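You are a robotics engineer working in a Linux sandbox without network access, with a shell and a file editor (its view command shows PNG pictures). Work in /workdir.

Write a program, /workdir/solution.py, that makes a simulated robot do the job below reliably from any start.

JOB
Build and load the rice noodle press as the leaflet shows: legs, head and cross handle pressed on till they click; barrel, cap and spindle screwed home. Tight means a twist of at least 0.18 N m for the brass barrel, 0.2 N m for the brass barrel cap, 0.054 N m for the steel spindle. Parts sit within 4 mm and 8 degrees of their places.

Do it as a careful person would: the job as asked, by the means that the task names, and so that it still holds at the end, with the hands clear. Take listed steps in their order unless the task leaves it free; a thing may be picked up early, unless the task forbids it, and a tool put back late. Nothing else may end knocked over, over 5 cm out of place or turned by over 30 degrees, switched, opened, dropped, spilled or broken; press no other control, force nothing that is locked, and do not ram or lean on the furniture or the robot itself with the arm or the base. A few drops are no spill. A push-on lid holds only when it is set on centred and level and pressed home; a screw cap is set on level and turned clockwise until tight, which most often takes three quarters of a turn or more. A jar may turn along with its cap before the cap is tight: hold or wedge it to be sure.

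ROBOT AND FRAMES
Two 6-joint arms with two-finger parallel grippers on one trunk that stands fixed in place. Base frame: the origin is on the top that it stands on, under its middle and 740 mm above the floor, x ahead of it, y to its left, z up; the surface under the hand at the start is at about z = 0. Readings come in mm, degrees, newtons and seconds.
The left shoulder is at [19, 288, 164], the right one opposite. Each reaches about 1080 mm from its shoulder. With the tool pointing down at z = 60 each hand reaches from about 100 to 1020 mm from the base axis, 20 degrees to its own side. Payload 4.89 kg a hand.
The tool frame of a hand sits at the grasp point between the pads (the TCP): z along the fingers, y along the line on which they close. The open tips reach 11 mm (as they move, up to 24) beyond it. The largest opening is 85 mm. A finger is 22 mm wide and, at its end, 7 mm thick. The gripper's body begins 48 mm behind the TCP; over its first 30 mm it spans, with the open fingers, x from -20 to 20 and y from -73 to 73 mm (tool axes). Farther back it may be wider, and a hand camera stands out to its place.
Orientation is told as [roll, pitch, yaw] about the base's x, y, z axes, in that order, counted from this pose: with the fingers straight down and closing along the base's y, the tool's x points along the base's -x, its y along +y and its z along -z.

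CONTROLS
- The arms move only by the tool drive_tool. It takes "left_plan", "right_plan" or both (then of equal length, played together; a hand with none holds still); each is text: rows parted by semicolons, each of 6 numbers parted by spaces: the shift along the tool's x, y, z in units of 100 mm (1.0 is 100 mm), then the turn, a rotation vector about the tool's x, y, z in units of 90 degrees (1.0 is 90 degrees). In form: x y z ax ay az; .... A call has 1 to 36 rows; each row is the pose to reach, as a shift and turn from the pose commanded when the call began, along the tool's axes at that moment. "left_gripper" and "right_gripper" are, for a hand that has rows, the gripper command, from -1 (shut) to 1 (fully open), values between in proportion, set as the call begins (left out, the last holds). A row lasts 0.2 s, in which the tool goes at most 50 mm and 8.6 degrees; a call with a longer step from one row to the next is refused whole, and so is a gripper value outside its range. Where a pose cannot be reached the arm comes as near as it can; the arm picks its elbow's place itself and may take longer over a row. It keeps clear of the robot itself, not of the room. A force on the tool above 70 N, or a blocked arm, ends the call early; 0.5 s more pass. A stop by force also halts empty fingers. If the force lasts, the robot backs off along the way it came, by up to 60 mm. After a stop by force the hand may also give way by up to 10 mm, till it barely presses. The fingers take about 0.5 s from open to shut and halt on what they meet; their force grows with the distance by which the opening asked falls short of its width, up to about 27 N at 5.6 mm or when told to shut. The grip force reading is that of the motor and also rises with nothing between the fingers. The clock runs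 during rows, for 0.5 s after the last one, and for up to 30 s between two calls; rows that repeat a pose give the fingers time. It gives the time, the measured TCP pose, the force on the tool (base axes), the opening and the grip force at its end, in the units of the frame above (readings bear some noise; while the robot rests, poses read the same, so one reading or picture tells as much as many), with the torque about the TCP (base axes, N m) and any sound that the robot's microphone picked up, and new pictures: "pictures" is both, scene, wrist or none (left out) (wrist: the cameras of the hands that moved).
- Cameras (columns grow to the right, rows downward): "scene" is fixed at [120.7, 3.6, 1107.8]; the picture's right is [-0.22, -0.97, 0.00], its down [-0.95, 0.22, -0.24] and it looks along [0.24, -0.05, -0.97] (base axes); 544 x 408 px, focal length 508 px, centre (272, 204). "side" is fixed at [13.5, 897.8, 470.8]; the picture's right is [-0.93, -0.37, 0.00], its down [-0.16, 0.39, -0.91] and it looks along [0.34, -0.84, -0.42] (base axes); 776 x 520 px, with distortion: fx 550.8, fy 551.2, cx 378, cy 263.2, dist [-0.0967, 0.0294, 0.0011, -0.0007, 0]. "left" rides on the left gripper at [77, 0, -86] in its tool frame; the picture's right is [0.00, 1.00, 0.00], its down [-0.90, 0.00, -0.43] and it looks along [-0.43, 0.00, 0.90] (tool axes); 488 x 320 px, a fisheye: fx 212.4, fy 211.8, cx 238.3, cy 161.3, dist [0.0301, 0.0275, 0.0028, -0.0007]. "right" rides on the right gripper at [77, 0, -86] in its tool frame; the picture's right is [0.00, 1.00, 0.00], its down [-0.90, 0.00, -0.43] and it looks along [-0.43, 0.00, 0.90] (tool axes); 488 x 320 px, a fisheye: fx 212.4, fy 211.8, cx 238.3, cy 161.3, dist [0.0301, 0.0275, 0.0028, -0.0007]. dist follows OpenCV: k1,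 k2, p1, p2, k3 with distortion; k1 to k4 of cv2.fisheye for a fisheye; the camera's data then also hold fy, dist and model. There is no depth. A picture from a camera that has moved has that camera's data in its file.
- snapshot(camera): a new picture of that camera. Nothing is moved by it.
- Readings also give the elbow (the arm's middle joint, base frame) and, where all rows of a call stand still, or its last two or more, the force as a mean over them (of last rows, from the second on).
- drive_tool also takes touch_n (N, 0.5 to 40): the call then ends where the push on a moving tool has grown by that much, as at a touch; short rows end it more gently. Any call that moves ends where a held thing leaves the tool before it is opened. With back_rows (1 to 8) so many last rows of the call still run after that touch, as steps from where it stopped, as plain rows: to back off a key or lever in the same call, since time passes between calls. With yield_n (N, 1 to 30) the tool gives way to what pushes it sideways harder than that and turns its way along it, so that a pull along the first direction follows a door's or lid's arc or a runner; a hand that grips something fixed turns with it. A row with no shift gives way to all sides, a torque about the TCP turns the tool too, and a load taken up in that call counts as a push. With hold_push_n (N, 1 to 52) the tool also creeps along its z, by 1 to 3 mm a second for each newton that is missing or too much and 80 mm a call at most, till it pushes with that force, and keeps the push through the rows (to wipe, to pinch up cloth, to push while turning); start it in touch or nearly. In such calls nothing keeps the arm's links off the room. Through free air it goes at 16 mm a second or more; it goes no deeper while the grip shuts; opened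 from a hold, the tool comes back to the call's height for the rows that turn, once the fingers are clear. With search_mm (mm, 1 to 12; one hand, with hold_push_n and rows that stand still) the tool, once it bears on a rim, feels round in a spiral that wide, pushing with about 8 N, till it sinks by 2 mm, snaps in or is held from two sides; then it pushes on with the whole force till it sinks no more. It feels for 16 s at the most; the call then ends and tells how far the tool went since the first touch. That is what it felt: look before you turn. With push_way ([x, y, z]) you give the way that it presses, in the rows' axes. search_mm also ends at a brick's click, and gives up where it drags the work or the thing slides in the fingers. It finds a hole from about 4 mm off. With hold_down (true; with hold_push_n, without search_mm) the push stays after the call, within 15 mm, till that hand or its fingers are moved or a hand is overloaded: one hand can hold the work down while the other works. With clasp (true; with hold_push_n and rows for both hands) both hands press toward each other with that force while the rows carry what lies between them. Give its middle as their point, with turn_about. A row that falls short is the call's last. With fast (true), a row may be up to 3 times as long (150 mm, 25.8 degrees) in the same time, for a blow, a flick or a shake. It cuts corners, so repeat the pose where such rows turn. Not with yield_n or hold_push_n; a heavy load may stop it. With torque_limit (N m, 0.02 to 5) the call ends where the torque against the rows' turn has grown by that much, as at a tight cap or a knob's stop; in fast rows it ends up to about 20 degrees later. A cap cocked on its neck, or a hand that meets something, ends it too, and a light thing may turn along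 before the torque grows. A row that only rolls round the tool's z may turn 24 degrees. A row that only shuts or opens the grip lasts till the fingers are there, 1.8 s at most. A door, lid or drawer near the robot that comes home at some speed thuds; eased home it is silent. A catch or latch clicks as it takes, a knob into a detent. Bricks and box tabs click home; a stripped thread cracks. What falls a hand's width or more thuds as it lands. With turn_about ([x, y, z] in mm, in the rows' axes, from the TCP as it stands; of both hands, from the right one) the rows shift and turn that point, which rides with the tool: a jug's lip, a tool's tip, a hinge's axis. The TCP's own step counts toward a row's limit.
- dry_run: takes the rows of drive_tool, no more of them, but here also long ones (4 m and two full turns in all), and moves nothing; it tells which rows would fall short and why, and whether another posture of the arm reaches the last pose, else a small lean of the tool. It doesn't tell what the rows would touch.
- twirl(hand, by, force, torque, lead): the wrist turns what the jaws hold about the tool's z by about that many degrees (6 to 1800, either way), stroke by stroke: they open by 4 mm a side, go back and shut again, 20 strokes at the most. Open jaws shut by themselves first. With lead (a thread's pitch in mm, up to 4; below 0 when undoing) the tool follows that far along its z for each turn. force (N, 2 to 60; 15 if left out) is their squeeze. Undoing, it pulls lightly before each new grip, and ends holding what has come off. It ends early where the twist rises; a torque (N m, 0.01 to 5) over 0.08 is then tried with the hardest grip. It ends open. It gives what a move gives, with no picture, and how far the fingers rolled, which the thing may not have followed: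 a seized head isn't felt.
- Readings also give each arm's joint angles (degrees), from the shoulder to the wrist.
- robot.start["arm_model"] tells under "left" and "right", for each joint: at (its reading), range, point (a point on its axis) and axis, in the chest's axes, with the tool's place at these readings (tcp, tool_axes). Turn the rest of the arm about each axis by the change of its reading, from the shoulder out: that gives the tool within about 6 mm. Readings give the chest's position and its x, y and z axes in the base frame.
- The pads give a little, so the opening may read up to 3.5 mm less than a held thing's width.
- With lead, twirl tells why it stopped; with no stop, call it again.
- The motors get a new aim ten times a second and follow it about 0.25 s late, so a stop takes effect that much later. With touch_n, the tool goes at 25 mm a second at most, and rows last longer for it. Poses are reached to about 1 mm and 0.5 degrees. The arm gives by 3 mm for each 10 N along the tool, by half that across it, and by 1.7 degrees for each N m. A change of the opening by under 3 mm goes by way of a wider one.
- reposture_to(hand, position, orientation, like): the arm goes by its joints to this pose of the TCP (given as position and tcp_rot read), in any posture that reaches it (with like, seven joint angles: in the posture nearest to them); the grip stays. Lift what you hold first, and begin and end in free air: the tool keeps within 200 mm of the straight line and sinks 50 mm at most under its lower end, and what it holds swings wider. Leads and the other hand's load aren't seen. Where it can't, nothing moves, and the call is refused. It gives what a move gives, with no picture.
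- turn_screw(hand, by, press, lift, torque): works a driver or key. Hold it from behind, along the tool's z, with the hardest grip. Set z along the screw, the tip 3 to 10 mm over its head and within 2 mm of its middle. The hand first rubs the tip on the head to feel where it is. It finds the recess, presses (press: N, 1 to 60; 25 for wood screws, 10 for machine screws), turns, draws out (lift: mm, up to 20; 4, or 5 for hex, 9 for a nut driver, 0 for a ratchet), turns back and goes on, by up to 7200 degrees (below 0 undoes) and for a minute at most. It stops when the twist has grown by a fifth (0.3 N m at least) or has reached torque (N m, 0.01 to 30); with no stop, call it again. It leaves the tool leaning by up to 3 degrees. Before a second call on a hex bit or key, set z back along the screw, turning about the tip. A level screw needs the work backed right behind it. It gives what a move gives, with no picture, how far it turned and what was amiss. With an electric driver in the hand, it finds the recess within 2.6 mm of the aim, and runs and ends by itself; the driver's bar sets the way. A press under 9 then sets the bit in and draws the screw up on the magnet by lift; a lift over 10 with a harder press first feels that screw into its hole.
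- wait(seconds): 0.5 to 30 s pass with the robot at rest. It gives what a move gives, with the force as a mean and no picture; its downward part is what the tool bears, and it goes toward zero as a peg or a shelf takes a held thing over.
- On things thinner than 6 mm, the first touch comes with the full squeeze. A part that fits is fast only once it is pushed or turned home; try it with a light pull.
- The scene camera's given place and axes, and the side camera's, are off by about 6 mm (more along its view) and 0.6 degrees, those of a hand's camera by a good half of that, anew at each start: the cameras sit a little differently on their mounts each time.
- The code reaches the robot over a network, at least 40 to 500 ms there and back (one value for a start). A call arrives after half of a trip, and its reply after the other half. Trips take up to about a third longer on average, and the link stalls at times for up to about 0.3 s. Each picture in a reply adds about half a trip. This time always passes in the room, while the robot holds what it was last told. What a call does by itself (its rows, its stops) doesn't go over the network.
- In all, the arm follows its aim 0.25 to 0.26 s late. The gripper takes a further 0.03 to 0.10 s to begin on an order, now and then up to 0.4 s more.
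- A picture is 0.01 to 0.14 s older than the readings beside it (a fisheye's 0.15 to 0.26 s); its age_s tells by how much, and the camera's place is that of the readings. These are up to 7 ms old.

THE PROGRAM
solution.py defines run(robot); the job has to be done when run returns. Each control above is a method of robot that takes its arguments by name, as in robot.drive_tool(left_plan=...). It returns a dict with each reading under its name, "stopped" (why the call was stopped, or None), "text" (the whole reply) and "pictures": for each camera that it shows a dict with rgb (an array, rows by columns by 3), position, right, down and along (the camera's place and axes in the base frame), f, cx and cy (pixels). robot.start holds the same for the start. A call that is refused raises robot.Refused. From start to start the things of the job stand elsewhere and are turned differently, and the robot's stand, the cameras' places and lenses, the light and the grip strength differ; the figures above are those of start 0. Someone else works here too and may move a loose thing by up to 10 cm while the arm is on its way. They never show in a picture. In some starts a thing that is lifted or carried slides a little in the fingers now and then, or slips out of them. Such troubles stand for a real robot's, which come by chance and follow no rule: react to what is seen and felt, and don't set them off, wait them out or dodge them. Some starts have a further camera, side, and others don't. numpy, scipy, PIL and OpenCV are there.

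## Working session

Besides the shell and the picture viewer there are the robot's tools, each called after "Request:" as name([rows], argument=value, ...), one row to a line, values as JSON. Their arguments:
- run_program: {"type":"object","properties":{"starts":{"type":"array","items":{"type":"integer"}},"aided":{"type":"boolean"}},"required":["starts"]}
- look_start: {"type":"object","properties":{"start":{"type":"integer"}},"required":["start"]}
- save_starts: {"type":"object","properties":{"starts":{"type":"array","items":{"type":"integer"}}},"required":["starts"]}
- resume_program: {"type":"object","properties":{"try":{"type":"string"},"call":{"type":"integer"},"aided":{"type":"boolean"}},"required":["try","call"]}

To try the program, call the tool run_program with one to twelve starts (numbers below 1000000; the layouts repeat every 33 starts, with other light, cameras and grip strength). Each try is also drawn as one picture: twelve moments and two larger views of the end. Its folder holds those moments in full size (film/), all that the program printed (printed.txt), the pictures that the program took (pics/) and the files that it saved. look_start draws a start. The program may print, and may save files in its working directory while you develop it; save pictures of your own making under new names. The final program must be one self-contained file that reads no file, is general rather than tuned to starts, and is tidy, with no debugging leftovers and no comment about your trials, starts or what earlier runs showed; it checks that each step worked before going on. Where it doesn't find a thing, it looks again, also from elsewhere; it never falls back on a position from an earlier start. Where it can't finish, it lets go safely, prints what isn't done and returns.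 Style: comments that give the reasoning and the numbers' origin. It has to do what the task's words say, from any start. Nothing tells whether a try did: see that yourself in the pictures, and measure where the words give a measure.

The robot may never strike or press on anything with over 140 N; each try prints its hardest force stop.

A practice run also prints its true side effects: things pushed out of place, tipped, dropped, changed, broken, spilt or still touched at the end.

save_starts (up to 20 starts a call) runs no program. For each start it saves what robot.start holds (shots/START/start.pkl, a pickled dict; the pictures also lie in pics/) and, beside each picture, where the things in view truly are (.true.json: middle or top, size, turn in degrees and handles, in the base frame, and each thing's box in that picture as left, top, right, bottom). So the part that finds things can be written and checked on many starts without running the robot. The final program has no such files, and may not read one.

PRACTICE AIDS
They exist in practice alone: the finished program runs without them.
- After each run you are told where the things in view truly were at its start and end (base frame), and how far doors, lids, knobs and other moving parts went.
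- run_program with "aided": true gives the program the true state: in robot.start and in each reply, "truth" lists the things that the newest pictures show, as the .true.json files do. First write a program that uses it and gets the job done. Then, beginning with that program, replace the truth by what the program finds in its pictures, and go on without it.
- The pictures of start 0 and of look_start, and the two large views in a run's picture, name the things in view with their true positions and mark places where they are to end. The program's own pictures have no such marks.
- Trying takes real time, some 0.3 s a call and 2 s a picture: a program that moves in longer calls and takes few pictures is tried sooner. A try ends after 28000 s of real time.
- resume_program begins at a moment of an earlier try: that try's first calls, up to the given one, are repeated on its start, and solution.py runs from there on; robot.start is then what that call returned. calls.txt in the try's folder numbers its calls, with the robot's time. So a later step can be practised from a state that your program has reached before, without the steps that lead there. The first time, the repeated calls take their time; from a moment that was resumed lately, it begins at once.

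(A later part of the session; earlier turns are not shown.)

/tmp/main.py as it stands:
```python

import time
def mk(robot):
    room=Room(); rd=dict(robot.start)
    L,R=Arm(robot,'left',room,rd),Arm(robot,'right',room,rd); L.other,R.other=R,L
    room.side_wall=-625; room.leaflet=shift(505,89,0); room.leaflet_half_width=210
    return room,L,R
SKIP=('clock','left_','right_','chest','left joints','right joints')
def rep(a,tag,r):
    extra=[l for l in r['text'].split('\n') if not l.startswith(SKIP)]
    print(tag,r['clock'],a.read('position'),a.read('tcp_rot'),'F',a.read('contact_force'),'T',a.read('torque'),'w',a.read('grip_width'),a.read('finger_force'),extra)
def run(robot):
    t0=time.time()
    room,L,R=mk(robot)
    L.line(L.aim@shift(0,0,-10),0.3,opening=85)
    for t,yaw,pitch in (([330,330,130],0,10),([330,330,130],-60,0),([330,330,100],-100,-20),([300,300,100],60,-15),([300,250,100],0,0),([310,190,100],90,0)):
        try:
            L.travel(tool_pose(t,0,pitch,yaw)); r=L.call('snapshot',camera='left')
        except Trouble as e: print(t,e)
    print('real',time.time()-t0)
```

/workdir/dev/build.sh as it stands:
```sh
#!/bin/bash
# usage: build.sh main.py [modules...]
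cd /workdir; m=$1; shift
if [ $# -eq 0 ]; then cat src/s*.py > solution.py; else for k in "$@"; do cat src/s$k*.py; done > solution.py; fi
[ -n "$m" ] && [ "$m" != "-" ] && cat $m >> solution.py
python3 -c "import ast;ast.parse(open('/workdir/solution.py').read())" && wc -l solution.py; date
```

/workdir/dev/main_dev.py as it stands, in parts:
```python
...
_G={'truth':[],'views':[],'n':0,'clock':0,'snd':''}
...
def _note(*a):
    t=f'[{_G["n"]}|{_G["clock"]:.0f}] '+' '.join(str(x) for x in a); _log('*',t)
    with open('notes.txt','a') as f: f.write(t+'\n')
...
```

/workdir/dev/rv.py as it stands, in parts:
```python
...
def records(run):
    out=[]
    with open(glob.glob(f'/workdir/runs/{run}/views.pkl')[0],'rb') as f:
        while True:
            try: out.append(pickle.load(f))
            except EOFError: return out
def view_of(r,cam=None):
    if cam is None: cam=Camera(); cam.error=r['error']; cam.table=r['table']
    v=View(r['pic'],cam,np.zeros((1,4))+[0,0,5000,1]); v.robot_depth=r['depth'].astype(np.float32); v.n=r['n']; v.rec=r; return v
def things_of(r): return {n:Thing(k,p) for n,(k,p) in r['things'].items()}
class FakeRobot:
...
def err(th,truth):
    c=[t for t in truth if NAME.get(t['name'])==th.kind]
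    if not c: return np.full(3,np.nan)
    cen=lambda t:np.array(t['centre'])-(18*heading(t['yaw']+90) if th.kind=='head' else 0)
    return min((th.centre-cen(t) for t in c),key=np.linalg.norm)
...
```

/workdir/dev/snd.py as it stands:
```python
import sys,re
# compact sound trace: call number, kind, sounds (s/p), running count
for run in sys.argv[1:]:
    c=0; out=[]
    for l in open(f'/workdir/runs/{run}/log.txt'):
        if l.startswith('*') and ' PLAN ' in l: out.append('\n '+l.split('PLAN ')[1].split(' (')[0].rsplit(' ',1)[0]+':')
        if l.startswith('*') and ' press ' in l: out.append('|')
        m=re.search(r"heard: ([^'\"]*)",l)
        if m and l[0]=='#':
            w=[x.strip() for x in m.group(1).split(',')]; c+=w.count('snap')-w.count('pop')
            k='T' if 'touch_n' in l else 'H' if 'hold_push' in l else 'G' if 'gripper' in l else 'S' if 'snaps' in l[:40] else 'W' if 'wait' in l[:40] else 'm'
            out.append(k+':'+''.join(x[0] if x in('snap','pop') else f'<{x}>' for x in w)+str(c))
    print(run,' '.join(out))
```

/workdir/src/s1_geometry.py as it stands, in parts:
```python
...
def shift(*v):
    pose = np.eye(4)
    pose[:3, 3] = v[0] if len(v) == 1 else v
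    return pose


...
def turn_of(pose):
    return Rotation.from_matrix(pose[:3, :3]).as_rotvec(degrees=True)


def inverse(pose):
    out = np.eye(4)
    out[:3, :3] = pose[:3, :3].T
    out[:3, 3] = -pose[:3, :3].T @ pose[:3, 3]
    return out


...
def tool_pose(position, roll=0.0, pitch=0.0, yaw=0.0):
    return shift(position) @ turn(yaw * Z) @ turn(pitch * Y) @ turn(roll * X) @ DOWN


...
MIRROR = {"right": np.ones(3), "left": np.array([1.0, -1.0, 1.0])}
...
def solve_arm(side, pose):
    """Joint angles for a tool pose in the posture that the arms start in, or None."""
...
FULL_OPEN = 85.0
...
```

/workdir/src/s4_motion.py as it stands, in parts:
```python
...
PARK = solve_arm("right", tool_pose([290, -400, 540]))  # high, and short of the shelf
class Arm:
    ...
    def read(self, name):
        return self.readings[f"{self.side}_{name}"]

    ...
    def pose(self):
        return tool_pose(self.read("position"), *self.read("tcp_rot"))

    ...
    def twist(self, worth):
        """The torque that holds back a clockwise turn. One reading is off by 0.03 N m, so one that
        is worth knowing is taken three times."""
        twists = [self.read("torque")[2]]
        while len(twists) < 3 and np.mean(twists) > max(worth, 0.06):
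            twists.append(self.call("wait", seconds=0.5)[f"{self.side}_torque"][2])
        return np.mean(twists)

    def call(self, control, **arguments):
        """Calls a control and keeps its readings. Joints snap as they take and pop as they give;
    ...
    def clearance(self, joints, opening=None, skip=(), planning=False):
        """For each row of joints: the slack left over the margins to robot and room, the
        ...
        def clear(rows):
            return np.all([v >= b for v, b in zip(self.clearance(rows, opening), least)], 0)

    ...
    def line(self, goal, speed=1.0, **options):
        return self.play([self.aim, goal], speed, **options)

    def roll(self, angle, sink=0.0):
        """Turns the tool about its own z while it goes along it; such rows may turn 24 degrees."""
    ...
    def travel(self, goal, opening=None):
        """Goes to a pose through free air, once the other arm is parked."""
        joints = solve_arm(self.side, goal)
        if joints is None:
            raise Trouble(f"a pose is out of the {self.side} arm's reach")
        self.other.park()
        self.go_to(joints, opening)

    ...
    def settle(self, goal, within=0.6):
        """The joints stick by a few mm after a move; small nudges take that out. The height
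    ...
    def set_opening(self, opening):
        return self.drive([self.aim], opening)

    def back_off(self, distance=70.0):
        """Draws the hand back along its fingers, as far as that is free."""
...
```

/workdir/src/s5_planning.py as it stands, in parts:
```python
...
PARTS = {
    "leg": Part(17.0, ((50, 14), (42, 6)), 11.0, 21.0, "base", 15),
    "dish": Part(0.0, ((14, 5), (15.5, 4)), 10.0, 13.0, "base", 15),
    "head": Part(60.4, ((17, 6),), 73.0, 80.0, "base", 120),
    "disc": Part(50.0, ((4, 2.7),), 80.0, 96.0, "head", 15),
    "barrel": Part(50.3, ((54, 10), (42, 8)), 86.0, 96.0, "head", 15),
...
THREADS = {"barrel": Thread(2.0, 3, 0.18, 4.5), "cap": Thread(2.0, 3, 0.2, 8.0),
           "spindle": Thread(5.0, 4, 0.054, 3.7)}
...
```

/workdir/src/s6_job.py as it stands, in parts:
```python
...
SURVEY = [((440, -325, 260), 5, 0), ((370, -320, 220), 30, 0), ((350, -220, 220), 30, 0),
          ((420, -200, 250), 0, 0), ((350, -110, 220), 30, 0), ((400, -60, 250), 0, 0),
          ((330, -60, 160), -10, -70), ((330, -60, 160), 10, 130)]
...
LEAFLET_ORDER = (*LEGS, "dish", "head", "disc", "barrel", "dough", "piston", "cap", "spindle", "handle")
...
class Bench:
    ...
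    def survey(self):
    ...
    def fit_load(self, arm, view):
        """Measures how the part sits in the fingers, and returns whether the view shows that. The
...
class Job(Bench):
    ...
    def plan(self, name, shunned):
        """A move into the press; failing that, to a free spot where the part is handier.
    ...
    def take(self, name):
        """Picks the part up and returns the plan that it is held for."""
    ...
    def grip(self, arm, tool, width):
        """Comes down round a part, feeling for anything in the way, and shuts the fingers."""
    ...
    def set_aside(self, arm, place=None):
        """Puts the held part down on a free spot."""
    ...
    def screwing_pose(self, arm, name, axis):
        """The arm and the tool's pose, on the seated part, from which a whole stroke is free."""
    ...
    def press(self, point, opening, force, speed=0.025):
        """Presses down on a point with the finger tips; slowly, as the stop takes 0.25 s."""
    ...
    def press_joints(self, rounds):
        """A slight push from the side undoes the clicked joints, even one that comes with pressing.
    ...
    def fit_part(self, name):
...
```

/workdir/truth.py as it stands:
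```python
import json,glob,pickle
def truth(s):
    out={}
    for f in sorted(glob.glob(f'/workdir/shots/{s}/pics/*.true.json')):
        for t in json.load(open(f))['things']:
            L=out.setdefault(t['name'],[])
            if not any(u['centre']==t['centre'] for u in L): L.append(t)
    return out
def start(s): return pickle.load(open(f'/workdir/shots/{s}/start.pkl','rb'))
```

```bash
cd /workdir && cat > /tmp/t1.py <<'E'
exec(open('/workdir/dev/rv.py').read())
from truth import start
b=Job(FakeRobot(start(0)))
for arm in b.arms:
  for off in (0*Z,np.array([40,-50,30]),np.array([-20,50,-20])):
    out=[]
    for place,pitch,yaw in SURVEY:
        m=MIRROR[arm.side]; pose=tool_pose((place+off)*m,0,pitch,yaw*m[1]); j=solve_arm(arm.side,pose)
        if j is None: out.append('noIK'); continue
        s,t,h=arm.clearance(j,FULL_OPEN,planning=True); out.append('%.0f/%.0f'%(s[0],t[0]))
    print(arm.side,off,out)
  print('park',arm.clearance(PARK,FULL_OPEN,planning=True), 'start',arm.clearance(arm.joints,FULL_OPEN))
for s in range(33):
    b=Job(FakeRobot(start(s))); print(s,[ '%.0f'%a.clearance(a.joints,FULL_OPEN)[0][0] for a in b.arms],end='; ')
E
python3 /tmp/t1.py
cat > /tmp/t2.py <<'E'
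exec(open('/workdir/dev/rv.py').read())
from truth import start
np.set_printoptions(precision=1,suppress=True,linewidth=170)
class A: pass
for run in sys.argv[1:]:
    R=records(run); b=Job(FakeRobot(start(0)))
    for r in R:
        if not r['load']: continue
        b.things.clear(); b.things.update(things_of(r)); a=A(); a.load=r['load']; a.pose=r['tool']; a.opening=r['opening']; a.hold=r['hold']
        th=b.things[a.load]; th.pose=a.pose@a.hold; e0=err(th,r['truth']); t0=time.time()
        ok=b.fit_load(a,view_of(r)); d=a.hold@inverse(r['hold'])
        e=err(b.things[a.load],r['truth'])
        if not ok or np.linalg.norm(e)>1.3 or np.linalg.norm(e0)>3 or np.linalg.norm(turn_of(d))>3: print(run,r['n'],a.load,ok,'%.2f'%b.things[a.load].score,'err',e0,'->',e,'turn',turn_of(d),'%.1fs'%(time.time()-t0),flush=True)
E
python3 /tmp/t2.py 029_start22 029_start24 029_start28 029_start20 029_start0
```

```text
left [0. 0. 0.] ['75/96', '86/96', '86/96', '84/96', '77/96', '77/96', '106/96', '85/96']
left [ 40 -50  30] ['45/96', '65/96', '65/96', '54/96', '58/96', '54/96', '105/96', '93/96']
left [-20  50 -20] ['91/96', '100/96', '89/96', '103/96', '79/96', '91/96', '107/96', '81/96']
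park (array([47.38]), array([95.5]), array([104.])) start (array([7.55]), array([95.5]), array([104.]))
right [0. 0. 0.] ['15/96', '16/96', '39/96', '25/96', '55/96', '41/96', '48/96', '41/96']
right [ 40 -50  30] ['-23/96', '-23/96', '42/96', '36/96', '51/96', '37/96', '30/96', '24/96']
right [-20  50 -20] ['40/96', '41/96', '39/96', '21/96', '69/96', '59/96', '64/96', '64/96']
park (array([0.12]), array([95.5]), array([104.])) start (array([-22.31]), array([95.5]), array([104.]))
0 ['8', '-22']; 1 ['3', '-59']; 2 ['24', '-5']; 3 ['15', '13']; 4 ['33', '18']; 5 ['9', '-24']; 6 ['34', '-6']; 7 ['0', '-7']; 8 ['34', '-10']; 9 ['20', '-2']; 10 ['38', '-17']; 11 ['14', '43']; 12 ['46', '-61']; 13 ['42', '5']; 14 ['-7', '-66']; 15 ['46', '-37']; 16 ['-1', '-28']; 17 ['37', '-9']; 18 ['1', '0']; 19 ['-42', '34']; 20 ['-0', '1']; 21 ['19', '-19']; 22 ['37', '-36']; 23 ['19', '7']; 24 ['26', '-9']; 25 ['6', '43']; 26 ['37', '31']; 27 ['5', '22']; 28 ['6', '-60']; 29 ['10', '-35']; 30 ['12', '-12']; 31 ['38', '8']; 32 ['15', '-2']; 029_start22 45 leg 1 True 0.49 err [ 0.6 -0.3 23.3] -> [ 0.3 -0.1 -2.6] turn [0.1 0.7 0. ] 0.8s
029_start22 52 leg 1 False -0.03 err [ 0.9 -0.1 23.2] -> [ 0.6  0.1 23.2] turn [-0.   0.4  0. ] 0.6s
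029_start22 59 leg 1 True 0.42 err [ 0.8 -0.6 24.1] -> [ 3.9 -3.1  3. ] turn [  0.2 -11.1  -0. ] 0.6s
029_start22 66 leg 1 True 0.63 err [ 0.2  0.5 23.4] -> [ 0.3  0.3 -0.7] turn [ 0.2  0.8 -0. ] 0.7s
029_start24 45 leg 1 True 0.51 err [-0.9  0.6  0.7] -> [-0.8  0.7  0.7] turn [ 0.  -0.8  0. ] 0.2s
029_start24 100 dish True 0.62 err [ 2.1  0.1 -1.1] -> [ 2.2  0.  -0.6] turn [-0.7  0.8  0.5] 0.3s
029_start24 124 head True 0.40 err [ 0.9 -4.2 -3.1] -> [ 2.1 -5.6 -9.9] turn [ -0.  -40.8  -0. ] 1.8s
029_start28 65 leg 2 True 0.51 err [-1.   0.1  0.6] -> [-0.9  0.7  0.6] turn [0.  0.3 0. ] 0.3s
029_start28 102 dish True 0.93 err [ 0.4  1.3 -0.8] -> [ 1.2  1.3 -0.1] turn [-1.5 -0.6  0.4] 0.3s
029_start28 120 head False -0.11 err [ 1.8  1.1 -4.5] -> [ 2.8  1.4 -4.4] turn [-0.7 -1.   1.2] 1.6s
029_start20 222 leg 3 True 0.47 err [ 0.2 -0.6  2.3] -> [-1.4  0.6  1.9] turn [-0.1 -0.3 -0. ] 0.2s
029_start20 241 dish True 0.72 err [ 1.9  0.8 -1.1] -> [ 2.8 -0.4 -0.8] turn [-0.5 -0.7  1.1] 0.3s
029_start20 259 head True 0.65 err [ 1.2 -0.2 -1.1] -> [ 1.  -0.1 -1.2] turn [-0.1  0.   0.1] 0.5s
029_start20 375 dough True 1.13 err [-0.1  0.1  6.1] -> [ 1.4  1.  -1.4] turn [ 0.1  0.2 -0. ] 0.3s
029_start20 400 piston True 1.29 err [ 0.7 -0.  -1. ] -> [ 1.1 -0.1 -0.9] turn [ 0.  -0.1  0. ] 0.2s
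029_start0 101 dish True 0.82 err [1.4 0.1 0.1] -> [ 2.  -0.4 -0.4] turn [-3.1  2.  -0. ] 0.3s
029_start0 149 disc True 1.12 err [-0.3 -0.3 -1.2] -> [ 0.9  1.3 -1. ] turn [-0.1  1.1  0. ] 0.3s
029_start0 170 barrel True 0.51 err [-0.2 -0.3  6.8] -> [ 0.3  0.6 -1. ] turn [0.1 2.1 0. ] 0.4s
029_start0 177 barrel True 0.50 err [-0.8  0.2  6.6] -> [-0.5  0.8 -1.1] turn [0.2 2.5 0. ] 0.4s
029_start0 430 handle True 1.00 err [ 0.3  0.5 -0.6] -> [ 0.2  0.7 -0.5] turn [-0.   1.4 -4.7] 0.3s
```

```bash
cd /workdir && cat > /tmp/t3.py <<'E'
exec(open('/workdir/dev/rv.py').read())
R=records('029_start14')
for t in R[-1]['truth']: print(t)
E
python3 /tmp/t3.py; ls runs/029_start14; python3 dev/snd.py 029_start14 029_start1; tail -5 runs/029_start14/printed.txt
```

```text
{'name': 'noodle press base', 'centre': [282.0, 21.0, 11.0], 'size': [188.0, 188.0, 21.0], 'yaw': -90.0, 'tilt': 0, 'foot_top_z': [0.0, 21.0]}
{'name': 'noodle dish', 'centre': [281.0, 21.0, 19.0], 'size': [92.0, 90.0, 18.0], 'yaw': 92.0, 'tilt': 0, 'foot_top_z': [10.0, 28.0]}
{'name': 'pierced brass disc', 'centre': [282.0, 20.0, 83.0], 'size': [50.0, 50.0, 6.0], 'yaw': -91.0, 'tilt': 0, 'foot_top_z': [80.0, 86.0]}
{'name': 'rice dough roll', 'centre': [281.0, 21.0, 103.0], 'size': [37.0, 36.0, 34.0], 'yaw': -74.0, 'tilt': 0, 'foot_top_z': [86.0, 120.0]}
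{'name': 'wooden piston', 'centre': [282.0, 22.0, 133.0], 'size': [41.0, 41.0, 26.0], 'yaw': 35.0, 'tilt': 0, 'foot_top_z': [120.0, 146.0]}
{'name': 'steel leg', 'centre': [354.0, 21.0, 47.0], 'size': [17.0, 17.0, 72.0], 'yaw': -121.0, 'tilt': 0, 'foot_top_z': [11.0, 83.0]}
{'name': 'steel leg', 'centre': [246.0, -41.0, 47.0], 'size': [17.0, 17.0, 72.0], 'yaw': -130.0, 'tilt': 0, 'foot_top_z': [11.0, 83.0]}
{'name': 'steel leg', 'centre': [246.0, 83.0, 47.0], 'size': [17.0, 17.0, 72.0], 'yaw': -103.0, 'tilt': 0, 'foot_top_z': [11.0, 83.0]}
{'name': 'three-armed press head', 'centre': [273.0, 36.0, 85.0], 'size': [149.0, 132.0, 23.0], 'yaw': 29.0, 'tilt': 0, 'foot_top_z': [73.0, 96.0]}
{'name': 'brass barrel', 'centre': [282.0, 21.0, 120.0], 'size': [51.0, 51.0, 68.0], 'yaw': 80.0, 'tilt': 0, 'foot_top_z': [86.0, 154.0]}
{'name': 'brass barrel cap', 'centre': [282.0, 21.0, 156.0], 'size': [60.0, 60.0, 22.0], 'yaw': 98.0, 'tilt': 0, 'foot_top_z': [145.0, 167.0]}
{'name': 'steel spindle', 'centre': [282.0, 21.0, 178.0], 'size': [23.0, 23.0, 64.0], 'yaw': -140.0, 'tilt': 0, 'foot_top_z': [147.0, 210.0]}
{'name': 'cross handle', 'centre': [282.0, 20.0, 209.0], 'size': [110.0, 22.0, 16.0], 'yaw': -90.0, 'tilt': 0, 'foot_top_z': [201.0, 217.0]}
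{'name': 'press barrel board', 'centre': [328.0, -240.0, 17.0], 'size': [260.0, 260.0, 34.0], 'yaw': -90.0, 'tilt': 0, 'foot_top_z': [0.0, 34.0]}
{'name': 'noodle press leaflet', 'centre': [622.0, -40.0, 133.0], 'size': [420.0, 193.0, 265.0], 'yaw': -86.0, 'tilt': 0, 'foot_top_z': [0.0, 265.0]}
{'name': 'press frame board', 'centre': [328.0, 310.0, 12.0], 'size': [300.0, 260.0, 24.0], 'yaw': -90.0, 'tilt': 0, 'foot_top_z': [0.0, 24.0]}
calls.txt
film
film.png
log.txt
notes.txt
pics
printed.txt
solution.py
views.pkl
029_start14 
 leg 1: T:s1 
 leg 2: T:s2 
 leg 3: T:s3 
 dish: 
 head: T:ps3 | | T:s4 | 
 disc: 
 barrel: G:p3 m:ppp0 T:ssss4 | 
 dough: 
 piston: 
 cap: H:pppp0 G:s1 G:ss3 m:pp1 G:s2 G:s3 m:p2 G:s3 G:p2 m:p1 G:s2 G:s3 m:pp1 G:s2 G:p1 m:p0 T:sss3 | | T:s4 | 
 spindle: T:ppp1 G:s2 m:sp2 G:s3 m:p2 W:pp0 G:sss3 T:pp1 m:ss3 | T:p2 | T:s3 | | T:p2 m:s3 | | | | T:p2 m:s3 | | | T:p2 m:s3 | 
 handle: T:sp3 T:s4 | | | | | T:p3 m:s4 | | T:p3 m:s4 | | | T:pp2 m:ss4 | T:p3 m:s4 | T:p3 m:s4 | | | | | | | | | | | | T:pp2 m:sps3 | T:sp3 m:s4 | | |
029_start1 
 leg 1: T:s1 
 leg 2: T:s2 
 leg 3: T:s3 
 dish: 
 head: T:s4 
 disc: 
 barrel: T:pp2 H:s3 G:p2 m:pp0 G:s1 G:ss3 m:ppp0 G:sss3 m:ppp0 G:s1 G:s2 m:ss4 G:p3 m:ppp0 T:sss3 | | T:s4 | 
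 dough: 
 piston: 
 cap: T:ppp1 H:s2 G:pssp2 m:ps2 G:pp0 G:sss3 m:ppp0 G:ss2 G:s3 m:ppp0 G:ss2 G:ps2 m:pps1 G:ss3 G:p2 m:pp0 G:s1 G:ss3 m:ppp0 T:ssss4 | 
 spindle: T:ppp1 G:s2 G:s3 m:pp1 G:s2 m:s3 m:ppp0 G:sss3 m:pp1 G:ss3 m:pp1 G:s2 m:p1 G:s2 G:s3 m:pp1 G:ss3 m:ppp0 W:ss2 T:s3 | T:p2 m:s3 | | | T:ppp0 m:ss2 | T:sp2 m:s3 | | | T:p2 m:ps2 | T:sp2 m:s3 | | | 
 handle: T:sppp1 G:s2 T:ss4 | | | | | | | | | | | | T:ppp1 m:sss4 | T:pp2 m:ss4 | | T:p3 | T:s4 | T:p3 m:s4 | | | | T:pp2 m:ss4 | | T:p3 m:s4 | T:p3 | T:s4 | | |
Not done: not all of the joints have clicked. Not yet in the press: nothing.
```

```bash
cd /workdir && cat > dev/main_click.py <<'E'


# ---- click experiment
def _since(b): return _G['snd'][b:]
def _twist_test(s,tag):
    old=PARTS['cap']; PARTS['cap']=old._replace(holds=((9.5,3.5),))
    try:
        arm,home=s.screwing_pose(s.arms[0],'cap',shift(*s.things['base'].pose[:2,3],145.5))
        b=len(_G['snd']); arm.travel(shift(0,0,75)@home,72); arm.line(home,0.2,touch_n=6); arm.settle(home); a0=_since(b)
        b=len(_G['snd']); arm.set_opening(0); a1=_since(b)
        b=len(_G['snd']); arm.roll(30); arm.line(shift(0,0,2.5)@arm.aim,0.05); a2=_since(b); tw=arm.read('torque')[2]
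        b=len(_G['snd']); arm.line(shift(0,0,-2.5)@arm.aim,0.05); arm.set_opening(72); arm.back_off(); arm.call('wait',seconds=2); a3=_since(b)
        _note('TWIST',tag,f'come[{a0}] grip[{a1}] twist[{a2}] release[{a3}]',tw)
    finally: PARTS['cap']=old
def _build(s):
    s.survey()
    for name in LEAFLET_ORDER:
        s.fit_part(name)
        if name != "handle" and (name in THREADS or s.readings["popped"]):
            s.press_joints(2)
        if name=='spindle':
            _twist_test(s,'after spindle')
            c=s.things['cap'].pose[:3,3]
            s.press_joints(2); _twist_test(s,'after 7N on spindle')
            s.press(c+13*Z,34,7); s.press_joints(2); _twist_test(s,'after 7N on cap')
            s.press(c+13*Z,34,25); s.press_joints(2)
    ok=s.press_joints(10); _note('FINAL',ok,'net',_G['snd'].count('+')-_G['snd'].count('-'))
    b=len(_G['snd']); del s.built['handle']; plan,_=s.take('handle'); _note('PULL HANDLE',_since(b))
    b=len(_G['snd']); s.set_aside(plan.arm); s.doubted.clear(); _note('aside',_since(b))
    _twist_test(s,'end')
Job.build=_build
E
cat dev/main_dev.py dev/main_click.py > /tmp/main.py; dev/build.sh /tmp/main.py; timeout 550 python3 dev/plan_test.py 0 33
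```

```text
2068 solution.py
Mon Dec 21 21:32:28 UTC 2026
0 6s
1 7s dough:r-30/61 piston:r60/87
2 4s dough:r-30/59
3 5s piston:r60/88
4 6s cap:r-30/77
5 4s
6 2s
7 7s barrel:r60/78
8 8s barrel:l90/131 piston:r45/57
9 5s
10 3s
11 6s dough:r-30/74 cap:r-30/78
12 4s
13 4s barrel:r45/62
14 3s piston:r45/56
15 3s
16 3s piston:r45/70
17 4s
18 4s barrel:r-45/58
19 6s
20 5s spindle:r75/106
21 4s dough:r-30/58
22 6s piston:r60/78
23 3s piston:r45/59
24 6s head:l45/71 barrel:r-45/58 piston:r45/57
25 4s barrel:r45/56
26 5s dough:r75/114
27 4s
28 4s
29 6s dough:r-30/70 piston:r45/67
30 6s cap:r30/62
31 5s piston:r45/78
32 4s dough:r-30/57
```

Request:
run_program(starts=[0,1,2,3,8,13,14,18,22,24,28,30], aided=true)

```text
start 0: the program ran to its end; ended at 1248 s after 613 calls; force stops 0; side effects: none; picture: runs/030_start0/film.png
truly, at the start (base frame, mm): noodle press base middle [320.0, 9.0, 11.0], turned -93.0 degrees; noodle dish middle [230.0, 188.0, 21.0], turned -143.0 degrees; pierced brass disc middle [238.0, -150.0, 23.0], turned -90.0 degrees; rice dough roll middle [428.0, -364.0, 29.0], turned -73.0 degrees; wooden piston middle [168.0, -163.0, 13.0], turned 173.0 degrees; steel leg middle [413.0, 332.0, 50.0], turned -89.0 degrees; steel leg middle [414.0, 262.0, 50.0], turned -89.0 degrees; steel leg middle [414.0, 192.0, 50.0], turned -89.0 degrees; three-armed press head middle [270.0, 386.0, 24.0], turned -118.0 degrees; brass barrel middle [422.0, -219.0, 46.0], turned 165.0 degrees; brass barrel cap middle [246.0, -234.0, 23.0], turned -135.0 degrees; steel spindle middle [393.0, -126.0, 44.0], turned 117.0 degrees; cross handle middle [323.0, -295.0, 27.0], turned -90.0 degrees; noodle press leaflet middle [601.0, 89.0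, 133.0], turned -92.0 degrees; press barrel board middle [328.0, -240.0, 17.0], turned -90.0 degrees; press frame board middle [323.0, 282.0, 12.0], turned -89.0 degrees
truly, at the end (base frame, mm): noodle press base middle [320.0, 9.0, 11.0], turned -93.0 degrees; noodle dish middle [318.0, 8.0, 19.0], turned -159.0 degrees; pierced brass disc middle [320.0, 9.0, 84.0], turned -81.0 degrees; rice dough roll middle [318.0, 10.0, 104.0], turned -75.0 degrees; wooden piston middle [320.0, 10.0, 134.0], turned -172.0 degrees; steel leg middle [392.0, 5.0, 48.0], turned -110.0 degrees; steel leg middle [281.0, -52.0, 48.0], turned -114.0 degrees; steel leg middle [287.0, 73.0, 48.0], turned -105.0 degrees; three-armed press head middle [338.0, 8.0, 86.0], turned -93.0 degrees; brass barrel middle [320.0, 9.0, 121.0], turned 170.0 degrees; brass barrel cap middle [320.0, 9.0, 157.0], turned -138.0 degrees; steel spindle middle [320.0, 9.0, 180.0], turned 126.0 degrees; cross handle middle [398.0, -162.0, 20.0], turned -60.0 degrees

start 1: the program ran to its end; ended at 1554 s after 723 calls; force stops 0; side effects: none; picture: runs/030_start1/film.png
truly, at the start (base frame, mm): noodle press base middle [312.0, -130.0, 11.0], turned -81.0 degrees; noodle dish middle [333.0, 71.0, 21.0], turned -54.0 degrees; pierced brass disc middle [238.0, -300.0, 23.0], turned -90.0 degrees; rice dough roll middle [179.0, -369.0, 17.0], turned -176.0 degrees; wooden piston middle [189.0, -481.0, 21.0], turned 35.0 degrees; steel leg middle [427.0, 215.0, 50.0], turned -91.0 degrees; steel leg middle [426.0, 145.0, 50.0], turned -91.0 degrees; steel leg middle [425.0, 75.0, 50.0], turned -91.0 degrees; three-armed press head middle [170.0, 89.0, 17.0], turned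 -173.0 degrees; brass barrel middle [392.0, -502.0, 46.0], turned 102.0 degrees; brass barrel cap middle [412.0, -337.0, 23.0], turned -115.0 degrees; steel spindle middle [464.0, -506.0, 32.0], turned -32.0 degrees; cross handle middle [323.0, -445.0, 27.0], turned -90.0 degrees; press barrel board middle [328.0, -390.0, 17.0], turned -90.0 degrees; noodle press leaflet middle [614.0, -111.0, 133.0], turned -92.0 degrees; press frame board middle [336.0, 166.0, 12.0], turned -91.0 degrees
truly, at the end (base frame, mm): noodle press base middle [312.0, -130.0, 11.0], turned -82.0 degrees; noodle dish middle [311.0, -128.0, 19.0], turned -59.0 degrees; pierced brass disc middle [312.0, -130.0, 84.0], turned -99.0 degrees; rice dough roll middle [311.0, -127.0, 104.0], turned 120.0 degrees; wooden piston middle [311.0, -129.0, 134.0], turned 32.0 degrees; steel leg middle [286.0, -197.0, 48.0], turned -116.0 degrees; steel leg middle [266.0, -74.0, 48.0], turned -96.0 degrees; steel leg middle [383.0, -118.0, 48.0], turned -84.0 degrees; three-armed press head middle [305.0, -146.0, 86.0], turned 159.0 degrees; brass barrel middle [312.0, -129.0, 121.0], turned 137.0 degrees; brass barrel cap middle [312.0, -129.0, 157.0], turned -105.0 degrees; steel spindle middle [312.0, -129.0, 180.0], turned 21.0 degrees; cross handle middle [399.0, -320.0, 20.0], turned 0.0 degrees

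start 2: the program ran to its end; ended at 1194 s after 596 calls; force stops 0; side effects: none; picture: runs/030_start2/film.png
truly, at the start (base frame, mm): noodle press base middle [301.0, 38.0, 11.0], turned -92.0 degrees; noodle dish middle [207.0, 272.0, 20.0], turned 136.0 degrees; pierced brass disc middle [241.0, -160.0, 23.0], turned -88.0 degrees; rice dough roll middle [174.0, -353.0, 17.0], turned 84.0 degrees; wooden piston middle [416.0, -333.0, 25.0], turned 21.0 degrees; steel leg middle [426.0, 368.0, 50.0], turned -88.0 degrees; steel leg middle [429.0, 298.0, 50.0], turned -88.0 degrees; steel leg middle [432.0, 228.0, 50.0], turned -88.0 degrees; three-armed press head middle [257.0, 454.0, 24.0], turned -33.0 degrees; brass barrel middle [148.0, -178.0, 34.0], turned -122.0 degrees; brass barrel cap middle [259.0, -243.0, 23.0], turned -150.0 degrees; steel spindle middle [468.0, -67.0, 32.0], turned 51.0 degrees; cross handle middle [332.0, -301.0, 27.0], turned -88.0 degrees; noodle press leaflet middle [637.0, 38.0, 133.0], turned -84.0 degrees; press barrel board middle [335.0, -246.0, 17.0], turned -88.0 degrees; press frame board middle [339.0, 314.0, 12.0], turned -88.0 degrees
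truly, at the end (base frame, mm): noodle press base middle [301.0, 37.0, 11.0], turned -92.0 degrees; noodle dish middle [302.0, 38.0, 19.0], turned 178.0 degrees; pierced brass disc middle [301.0, 38.0, 84.0], turned -81.0 degrees; rice dough roll middle [299.0, 37.0, 104.0], turned -75.0 degrees; wooden piston middle [300.0, 38.0, 134.0], turned 35.0 degrees; steel leg middle [264.0, -24.0, 48.0], turned -119.0 degrees; steel leg middle [267.0, 101.0, 48.0], turned -107.0 degrees; steel leg middle [373.0, 36.0, 48.0], turned -100.0 degrees; three-armed press head middle [319.0, 37.0, 86.0], turned -92.0 degrees; brass barrel middle [301.0, 37.0, 121.0], turned -143.0 degrees; brass barrel cap middle [301.0, 37.0, 157.0], turned -121.0 degrees; steel spindle middle [301.0, 37.0, 180.0], turned 64.0 degrees; cross handle middle [357.0, 238.0, 20.0], turned 0.0 degrees

start 3: the program ran to its end; ended at 1466 s after 626 calls; force stops 0; side effects: none; picture: runs/030_start3/film.png
truly, at the start (base frame, mm): noodle press base middle [245.0, 78.0, 11.0], turned -83.0 degrees; noodle dish middle [179.0, 287.0, 21.0], turned -118.0 degrees; pierced brass disc middle [189.0, -96.0, 23.0], turned -95.0 degrees; rice dough roll middle [331.0, -321.0, 29.0], turned 55.0 degrees; wooden piston middle [159.0, -324.0, 21.0], turned 3.0 degrees; steel leg middle [360.0, 414.0, 50.0], turned -95.0 degrees; steel leg middle [354.0, 344.0, 50.0], turned -95.0 degrees; steel leg middle [347.0, 274.0, 50.0], turned -95.0 degrees; three-armed press head middle [230.0, 455.0, 24.0], turned 33.0 degrees; brass barrel middle [373.0, -171.0, 46.0], turned 88.0 degrees; brass barrel cap middle [166.0, -218.0, 23.0], turned -126.0 degrees; steel spindle middle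 [418.0, -23.0, 32.0], turned -5.0 degrees; cross handle middle [261.0, -248.0, 27.0], turned -95.0 degrees; noodle press leaflet middle [569.0, 51.0, 133.0], turned -89.0 degrees; press barrel board middle [271.0, -193.0, 17.0], turned -95.0 degrees
truly, at the end (base frame, mm): noodle press base middle [245.0, 78.0, 11.0], turned -83.0 degrees; noodle dish middle [245.0, 77.0, 19.0], turned -107.0 degrees; pierced brass disc middle [244.0, 79.0, 84.0], turned -98.0 degrees; rice dough roll middle [244.0, 76.0, 104.0], turned 73.0 degrees; wooden piston middle [246.0, 78.0, 134.0], turned 24.0 degrees; steel leg middle [218.0, 12.0, 48.0], turned -140.0 degrees; steel leg middle [201.0, 135.0, 48.0], turned -132.0 degrees; steel leg middle [316.0, 88.0, 48.0], turned -103.0 degrees; three-armed press head middle [234.0, 93.0, 86.0], turned 37.0 degrees; brass barrel middle [245.0, 78.0, 121.0], turned 91.0 degrees; brass barrel cap middle [245.0, 78.0, 157.0], turned -117.0 degrees; steel spindle middle [245.0, 78.0, 180.0], turned 1.0 degrees; cross handle middle [261.0, -119.0, 20.0], turned 121.0 degrees

start 8: the program ran to its end; ended at 540 s after 215 calls; force stops 0; side effects: none; picture: runs/030_start8/film.png
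truly, at the start (base frame, mm): noodle press base middle [304.0, 22.0, 11.0], turned -90.0 degrees; noodle dish middle [205.0, 186.0, 21.0], turned -174.0 degrees; pierced brass disc middle [212.0, -169.0, 23.0], turned -86.0 degrees; rice dough roll middle [500.0, -304.0, 17.0], turned -108.0 degrees; wooden piston middle [155.0, -295.0, 13.0], turned 17.0 degrees; steel leg middle [407.0, 339.0, 50.0], turned -90.0 degrees; steel leg middle [407.0, 269.0, 50.0], turned -90.0 degrees; steel leg middle [407.0, 199.0, 50.0], turned -90.0 degrees; three-armed press head middle [293.0, 368.0, 24.0], turned -63.0 degrees; brass barrel middle [221.0, -447.0, 25.0], turned -2.0 degrees; brass barrel cap middle [394.0, -169.0, 23.0], turned 17.0 degrees; steel spindle middle [444.0, -233.0, 32.0], turned 176.0 degrees; cross handle middle [307.0, -307.0, 27.0], turned -86.0 degrees; noodle press leaflet middle [612.0, 60.0, 133.0], turned -87.0 degrees; press barrel board middle [308.0, -252.0, 17.0], turned -86.0 degrees; press frame board middle [317.0, 289.0, 12.0], turned -90.0 degrees
truly, at the end (base frame, mm): noodle press base middle [304.0, 22.0, 11.0], turned -89.0 degrees; noodle dish middle [303.0, 21.0, 19.0], turned -171.0 degrees; pierced brass disc middle [304.0, 23.0, 83.0], turned -77.0 degrees; rice dough roll middle [500.0, -304.0, 17.0], turned -108.0 degrees; wooden piston middle [155.0, -295.0, 13.0], turned 17.0 degrees; steel leg middle [376.0, 23.0, 47.0], turned -119.0 degrees; steel leg middle [269.0, -41.0, 47.0], turned -119.0 degrees; steel leg middle [268.0, 84.0, 47.0], turned -105.0 degrees; three-armed press head middle [322.0, 22.0, 85.0], turned -89.0 degrees; brass barrel middle [221.0, -447.0, 25.0], turned -2.0 degrees; brass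 barrel cap middle [394.0, -169.0, 23.0], turned 17.0 degrees; steel spindle middle [444.0, -233.0, 32.0], turned 176.0 degrees; cross handle middle [307.0, -307.0, 27.0], turned -86.0 degrees
Not done: the barrel can't be grasped where it is. Not yet in the press: barrel, dough, piston, cap, spindle, handle.

start 13: the program ran to its end; ended at 1528 s after 692 calls; force stops 0; side effects: none; picture: runs/030_start13/film.png
truly, at the start (base frame, mm): noodle press base middle [263.0, 94.0, 11.0], turned -89.0 degrees; noodle dish middle [155.0, 272.0, 21.0], turned 27.0 degrees; pierced brass disc middle [188.0, -100.0, 23.0], turned -90.0 degrees; rice dough roll middle [392.0, -296.0, 29.0], turned 162.0 degrees; wooden piston middle [163.0, -191.0, 25.0], turned -5.0 degrees; steel leg middle [361.0, 413.0, 50.0], turned -89.0 degrees; steel leg middle [363.0, 343.0, 50.0], turned -89.0 degrees; steel leg middle [364.0, 273.0, 50.0], turned -89.0 degrees; three-armed press head middle [214.0, 503.0, 24.0], turned -64.0 degrees; brass barrel middle [458.0, -129.0, 25.0], turned 90.0 degrees; brass barrel cap middle [103.0, 82.0, 11.0], turned 91.0 degrees; steel spindle middle [119.0, -137.0, 32.0], turned 105.0 degrees; cross handle middle [273.0, -245.0, 27.0], turned -90.0 degrees; noodle press leaflet middle [594.0, 137.0, 133.0], turned -92.0 degrees; press frame board middle [272.0, 361.0, 12.0], turned -89.0 degrees; press barrel board middle [278.0, -190.0, 17.0], turned -90.0 degrees
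truly, at the end (base frame, mm): noodle press base middle [263.0, 94.0, 11.0], turned -89.0 degrees; noodle dish middle [263.0, 93.0, 19.0], turned 1.0 degrees; pierced brass disc middle [264.0, 94.0, 84.0], turned -93.0 degrees; rice dough roll middle [263.0, 92.0, 104.0], turned 174.0 degrees; wooden piston middle [264.0, 95.0, 134.0], turned -4.0 degrees; steel leg middle [228.0, 31.0, 48.0], turned -143.0 degrees; steel leg middle [226.0, 155.0, 48.0], turned -102.0 degrees; steel leg middle [335.0, 96.0, 48.0], turned -87.0 degrees; three-armed press head middle [282.0, 94.0, 86.0], turned -88.0 degrees; brass barrel middle [264.0, 94.0, 121.0], turned -22.0 degrees; brass barrel cap middle [263.0, 94.0, 157.0], turned 140.0 degrees; steel spindle middle [263.0, 94.0, 180.0], turned 169.0 degrees; cross handle middle [259.0, -120.0, 20.0], turned -59.0 degrees

start 14: the program ran to its end; ended at 1203 s after 615 calls; force stops 0; side effects: none; picture: runs/030_start14/film.png
truly, at the start (base frame, mm): noodle press base middle [282.0, 21.0, 11.0], turned -90.0 degrees; noodle dish middle [313.0, 212.0, 21.0], turned 106.0 degrees; pierced brass disc middle [238.0, -150.0, 23.0], turned -90.0 degrees; rice dough roll middle [165.0, -141.0, 17.0], turned -93.0 degrees; wooden piston middle [211.0, -384.0, 20.0], turned 34.0 degrees; steel leg middle [418.0, 360.0, 50.0], turned -90.0 degrees; steel leg middle [418.0, 290.0, 50.0], turned -90.0 degrees; steel leg middle [418.0, 220.0, 50.0], turned -90.0 degrees; three-armed press head middle [281.0, 379.0, 24.0], turned 37.0 degrees; brass barrel middle [220.0, -277.0, 46.0], turned 99.0 degrees; brass barrel cap middle [439.0, -378.0, 19.0], turned -18.0 degrees; steel spindle middle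 [384.0, -243.0, 44.0], turned -169.0 degrees; cross handle middle [323.0, -295.0, 27.0], turned -90.0 degrees; noodle press leaflet middle [622.0, -40.0, 133.0], turned -86.0 degrees; press frame board middle [328.0, 310.0, 12.0], turned -90.0 degrees
truly, at the end (base frame, mm): noodle press base middle [282.0, 21.0, 11.0], turned -90.0 degrees; noodle dish middle [282.0, 23.0, 19.0], turned 93.0 degrees; pierced brass disc middle [281.0, 21.0, 84.0], turned -90.0 degrees; rice dough roll middle [280.0, 24.0, 104.0], turned -81.0 degrees; wooden piston middle [282.0, 22.0, 134.0], turned 63.0 degrees; steel leg middle [354.0, 21.0, 48.0], turned -118.0 degrees; steel leg middle [246.0, -41.0, 48.0], turned -125.0 degrees; steel leg middle [246.0, 84.0, 48.0], turned -100.0 degrees; three-armed press head middle [273.0, 37.0, 86.0], turned 30.0 degrees; brass barrel middle [282.0, 21.0, 121.0], turned 83.0 degrees; brass barrel cap middle [282.0, 21.0, 157.0], turned 82.0 degrees; steel spindle middle [282.0, 21.0, 180.0], turned -141.0 degrees; cross handle middle [340.0, -180.0, 20.0], turned -59.0 degrees

start 18: the program ran to its end; ended at 557 s after 219 calls; force stops 0; side effects: none; picture: runs/030_start18/film.png
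truly, at the start (base frame, mm): noodle press base middle [333.0, 42.0, 11.0], turned -88.0 degrees; noodle dish middle [238.0, 245.0, 21.0], turned 13.0 degrees; pierced brass disc middle [238.0, -150.0, 23.0], turned -90.0 degrees; rice dough roll middle [154.0, 1.0, 17.0], turned 112.0 degrees; wooden piston middle [212.0, -239.0, 25.0], turned 85.0 degrees; steel leg middle [446.0, 373.0, 50.0], turned -89.0 degrees; steel leg middle [447.0, 303.0, 50.0], turned -89.0 degrees; steel leg middle [448.0, 233.0, 50.0], turned -89.0 degrees; three-armed press head middle [272.0, 419.0, 24.0], turned 82.0 degrees; brass barrel middle [401.0, -442.0, 25.0], turned -3.0 degrees; brass barrel cap middle [448.0, -182.0, 23.0], turned -131.0 degrees; steel spindle middle [161.0, -190.0, 32.0], turned -17.0 degrees; cross handle middle [323.0, -295.0, 27.0], turned -90.0 degrees; noodle press leaflet middle [650.0, 24.0, 133.0], turned -92.0 degrees; press barrel board middle [328.0, -240.0, 17.0], turned -90.0 degrees; press frame board middle [357.0, 322.0, 12.0], turned -89.0 degrees
truly, at the end (base frame, mm): noodle press base middle [332.0, 42.0, 11.0], turned -88.0 degrees; noodle dish middle [331.0, 42.0, 19.0], turned -13.0 degrees; pierced brass disc middle [333.0, 43.0, 83.0], turned -89.0 degrees; rice dough roll middle [154.0, 1.0, 17.0], turned 112.0 degrees; wooden piston middle [212.0, -239.0, 25.0], turned 85.0 degrees; steel leg middle [298.0, -21.0, 47.0], turned -129.0 degrees; steel leg middle [295.0, 104.0, 47.0], turned -113.0 degrees; steel leg middle [404.0, 44.0, 47.0], turned -104.0 degrees; three-armed press head middle [323.0, 58.0, 85.0], turned 32.0 degrees; brass barrel middle [401.0, -442.0, 25.0], turned -3.0 degrees; brass barrel cap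 middle [448.0, -182.0, 23.0], turned -131.0 degrees; steel spindle middle [161.0, -190.0, 32.0], turned -17.0 degrees; cross handle middle [323.0, -295.0, 27.0], turned -90.0 degrees
Not done: the barrel can't be grasped where it is. Not yet in the press: barrel, dough, piston, cap, spindle, handle.

start 22: the program ran to its end; ended at 422 s after 102 calls; force stops 0; side effects: none; picture: runs/030_start22/film.png
truly, at the start (base frame, mm): noodle press base middle [319.0, -76.0, 11.0], turned -83.0 degrees; noodle dish middle [331.0, 140.0, 21.0], turned 77.0 degrees; pierced brass disc middle [234.0, -264.0, 23.0], turned -82.0 degrees; rice dough roll middle [251.0, -392.0, 29.0], turned 29.0 degrees; wooden piston middle [211.0, -463.0, 22.0], turned -61.0 degrees; steel leg middle [421.0, 275.0, 50.0], turned -97.0 degrees; steel leg middle [413.0, 206.0, 50.0], turned -97.0 degrees; steel leg middle [404.0, 136.0, 50.0], turned -97.0 degrees; three-armed press head middle [468.0, 385.0, 20.0], turned -20.0 degrees; brass barrel middle [138.0, -297.0, 34.0], turned -100.0 degrees; brass barrel cap middle [493.0, -431.0, 19.0], turned 146.0 degrees; steel spindle middle [391.0, -392.0, 44.0], turned -18.0 degrees; cross handle middle [338.0, -396.0, 27.0], turned -82.0 degrees; noodle press leaflet middle [630.0, -96.0, 133.0], turned -85.0 degrees; press barrel board middle [335.0, -341.0, 17.0], turned -82.0 degrees; press frame board middle [326.0, 237.0, 12.0], turned -97.0 degrees
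truly, at the end (base frame, mm): noodle press base middle [319.0, -76.0, 11.0], turned -83.0 degrees; noodle dish middle [331.0, 140.0, 21.0], turned 77.0 degrees; pierced brass disc middle [234.0, -264.0, 23.0], turned -82.0 degrees; rice dough roll middle [251.0, -392.0, 29.0], turned 29.0 degrees; wooden piston middle [211.0, -463.0, 22.0], turned -61.0 degrees; steel leg middle [421.0, 275.0, 50.0], turned -97.0 degrees; steel leg middle [413.0, 206.0, 50.0], turned -97.0 degrees; steel leg middle [356.0, 26.0, 9.0], turned 46.0 degrees; three-armed press head middle [468.0, 385.0, 20.0], turned -20.0 degrees; brass barrel middle [138.0, -297.0, 34.0], turned -100.0 degrees; brass barrel cap middle [493.0, -431.0, 19.0], turned 146.0 degrees; steel spindle middle [391.0, -392.0, 44.0], turned -18.0 degrees; cross handle middle [338.0, -396.0, 27.0], turned -82.0 degrees
Not done: the leg 1 can't be grasped where it is. Not yet in the press: leg 1, leg 2, leg 3, dish, head, disc, barrel, dough, piston, cap, spindle, handle.

start 24: the program ran to its end; ended at 311 s after 133 calls; force stops 0; side effects: np head is still touched; picture: runs/030_start24/film.png
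truly, at the start (base frame, mm): noodle press base middle [339.0, 20.0, 11.0], turned -84.0 degrees; noodle dish middle [219.0, 230.0, 21.0], turned 18.0 degrees; pierced brass disc middle [238.0, -150.0, 23.0], turned -90.0 degrees; rice dough roll middle [250.0, -354.0, 29.0], turned -163.0 degrees; wooden piston middle [165.0, -288.0, 13.0], turned -48.0 degrees; steel leg middle [420.0, 379.0, 50.0], turned -91.0 degrees; steel leg middle [419.0, 309.0, 50.0], turned -91.0 degrees; steel leg middle [418.0, 239.0, 50.0], turned -91.0 degrees; three-armed press head middle [212.0, 410.0, 26.0], turned -63.0 degrees; brass barrel middle [402.0, -430.0, 25.0], turned -2.0 degrees; brass barrel cap middle [453.0, -153.0, 23.0], turned -143.0 degrees; steel spindle middle [161.0, -218.0, 32.0], turned -154.0 degrees; cross handle middle [323.0, -295.0, 27.0], turned -90.0 degrees; noodle press leaflet middle [636.0, -90.0, 133.0], turned -92.0 degrees; press barrel board middle [328.0, -240.0, 17.0], turned -90.0 degrees; press frame board middle [329.0, 330.0, 12.0], turned -91.0 degrees
truly, at the end (base frame, mm): noodle press base middle [339.0, 20.0, 11.0], turned -84.0 degrees; noodle dish middle [337.0, 20.0, 19.0], turned 12.0 degrees; pierced brass disc middle [238.0, -150.0, 23.0], turned -90.0 degrees; rice dough roll middle [250.0, -354.0, 29.0], turned -163.0 degrees; wooden piston middle [165.0, -288.0, 13.0], turned -48.0 degrees; steel leg middle [310.0, -46.0, 47.0], turned -145.0 degrees; steel leg middle [296.0, 78.0, 47.0], turned -114.0 degrees; steel leg middle [410.0, 28.0, 47.0], turned -99.0 degrees; three-armed press head middle [298.0, 416.0, 529.0], turned -88.0 degrees; brass barrel middle [402.0, -430.0, 25.0], turned -2.0 degrees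; brass barrel cap middle [453.0, -153.0, 23.0], turned -143.0 degrees; steel spindle middle [161.0, -218.0, 32.0], turned -154.0 degrees; cross handle middle [323.0, -295.0, 27.0], turned -90.0 degrees
Not done: there is no room to put the head down. Not yet in the press: head, disc, barrel, dough, piston, cap, spindle, handle.

start 28: the program ran to its end; ended at 1363 s after 666 calls; force stops 0; side effects: none; picture: runs/030_start28/film.png
truly, at the start (base frame, mm): noodle press base middle [252.0, 27.0, 11.0], turned -17.0 degrees; noodle dish middle [220.0, 243.0, 21.0], turned 3.0 degrees; pierced brass disc middle [188.0, -150.0, 23.0], turned -90.0 degrees; rice dough roll middle [324.0, -389.0, 22.0], turned 45.0 degrees; wooden piston middle [275.0, -160.0, 25.0], turned 55.0 degrees; steel leg middle [362.0, 362.0, 50.0], turned -92.0 degrees; steel leg middle [359.0, 292.0, 50.0], turned -92.0 degrees; steel leg middle [357.0, 222.0, 50.0], turned -92.0 degrees; three-armed press head middle [232.0, 403.0, 24.0], turned -156.0 degrees; brass barrel middle [388.0, -165.0, 46.0], turned 129.0 degrees; brass barrel cap middle [406.0, -307.0, 23.0], turned 126.0 degrees; steel spindle middle [196.0, -380.0, 32.0], turned 176.0 degrees; cross handle middle [273.0, -295.0, 27.0], turned -90.0 degrees; noodle press leaflet middle [577.0, -61.0, 133.0], turned -91.0 degrees; press barrel board middle [278.0, -240.0, 17.0], turned -90.0 degrees
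truly, at the end (base frame, mm): noodle press base middle [251.0, 27.0, 11.0], turned -18.0 degrees; noodle dish middle [251.0, 26.0, 19.0], turned 31.0 degrees; pierced brass disc middle [250.0, 27.0, 84.0], turned -92.0 degrees; rice dough roll middle [250.0, 27.0, 104.0], turned 49.0 degrees; wooden piston middle [252.0, 27.0, 134.0], turned 67.0 degrees; steel leg middle [300.0, -26.0, 48.0], turned -138.0 degrees; steel leg middle [181.0, 11.0, 48.0], turned -120.0 degrees; steel leg middle [273.0, 95.0, 48.0], turned -110.0 degrees; three-armed press head middle [263.0, 14.0, 86.0], turned -138.0 degrees; brass barrel middle [251.0, 27.0, 121.0], turned 122.0 degrees; brass barrel cap middle [251.0, 27.0, 157.0], turned 167.0 degrees; steel spindle middle [251.0, 27.0, 180.0], turned 173.0 degrees; cross handle middle [341.0, -161.0, 20.0], turned -150.0 degrees

start 30: the program ran to its end; ended at 1410 s after 730 calls; force stops 0; side effects: none; picture: runs/030_start30/film.png
truly, at the start (base frame, mm): noodle press base middle [288.0, 35.0, 11.0], turned -90.0 degrees; noodle dish middle [325.0, 210.0, 21.0], turned -132.0 degrees; pierced brass disc middle [239.0, -152.0, 23.0], turned -89.0 degrees; rice dough roll middle [442.0, -203.0, 29.0], turned 159.0 degrees; wooden piston middle [479.0, -321.0, 19.0], turned 84.0 degrees; steel leg middle [427.0, 349.0, 50.0], turned -94.0 degrees; steel leg middle [423.0, 279.0, 50.0], turned -94.0 degrees; steel leg middle [418.0, 209.0, 50.0], turned -94.0 degrees; three-armed press head middle [294.0, 442.0, 24.0], turned 137.0 degrees; brass barrel middle [220.0, -400.0, 39.0], turned 4.0 degrees; brass barrel cap middle [152.0, -272.0, 11.0], turned 92.0 degrees; steel spindle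 middle [474.0, -139.0, 32.0], turned 104.0 degrees; cross handle middle [327.0, -296.0, 27.0], turned -89.0 degrees; noodle press leaflet middle [625.0, 62.0, 133.0], turned -95.0 degrees; press barrel board middle [331.0, -240.0, 17.0], turned -89.0 degrees; press frame board middle [334.0, 305.0, 12.0], turned -94.0 degrees
truly, at the end (base frame, mm): noodle press base middle [288.0, 35.0, 11.0], turned -91.0 degrees; noodle dish middle [286.0, 35.0, 19.0], turned -158.0 degrees; pierced brass disc middle [287.0, 35.0, 84.0], turned -80.0 degrees; rice dough roll middle [287.0, 37.0, 104.0], turned 159.0 degrees; wooden piston middle [288.0, 36.0, 134.0], turned 123.0 degrees; steel leg middle [252.0, -27.0, 48.0], turned -124.0 degrees; steel leg middle [252.0, 98.0, 48.0], turned -105.0 degrees; steel leg middle [360.0, 35.0, 48.0], turned -98.0 degrees; three-armed press head middle [279.0, 20.0, 86.0], turned 150.0 degrees; brass barrel middle [288.0, 35.0, 121.0], turned 0.0 degrees; brass barrel cap middle [288.0, 35.0, 157.0], turned 89.0 degrees; steel spindle middle [288.0, 35.0, 180.0], turned 116.0 degrees; cross handle middle [377.0, -179.0, 20.0], turned -60.0 degrees
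```

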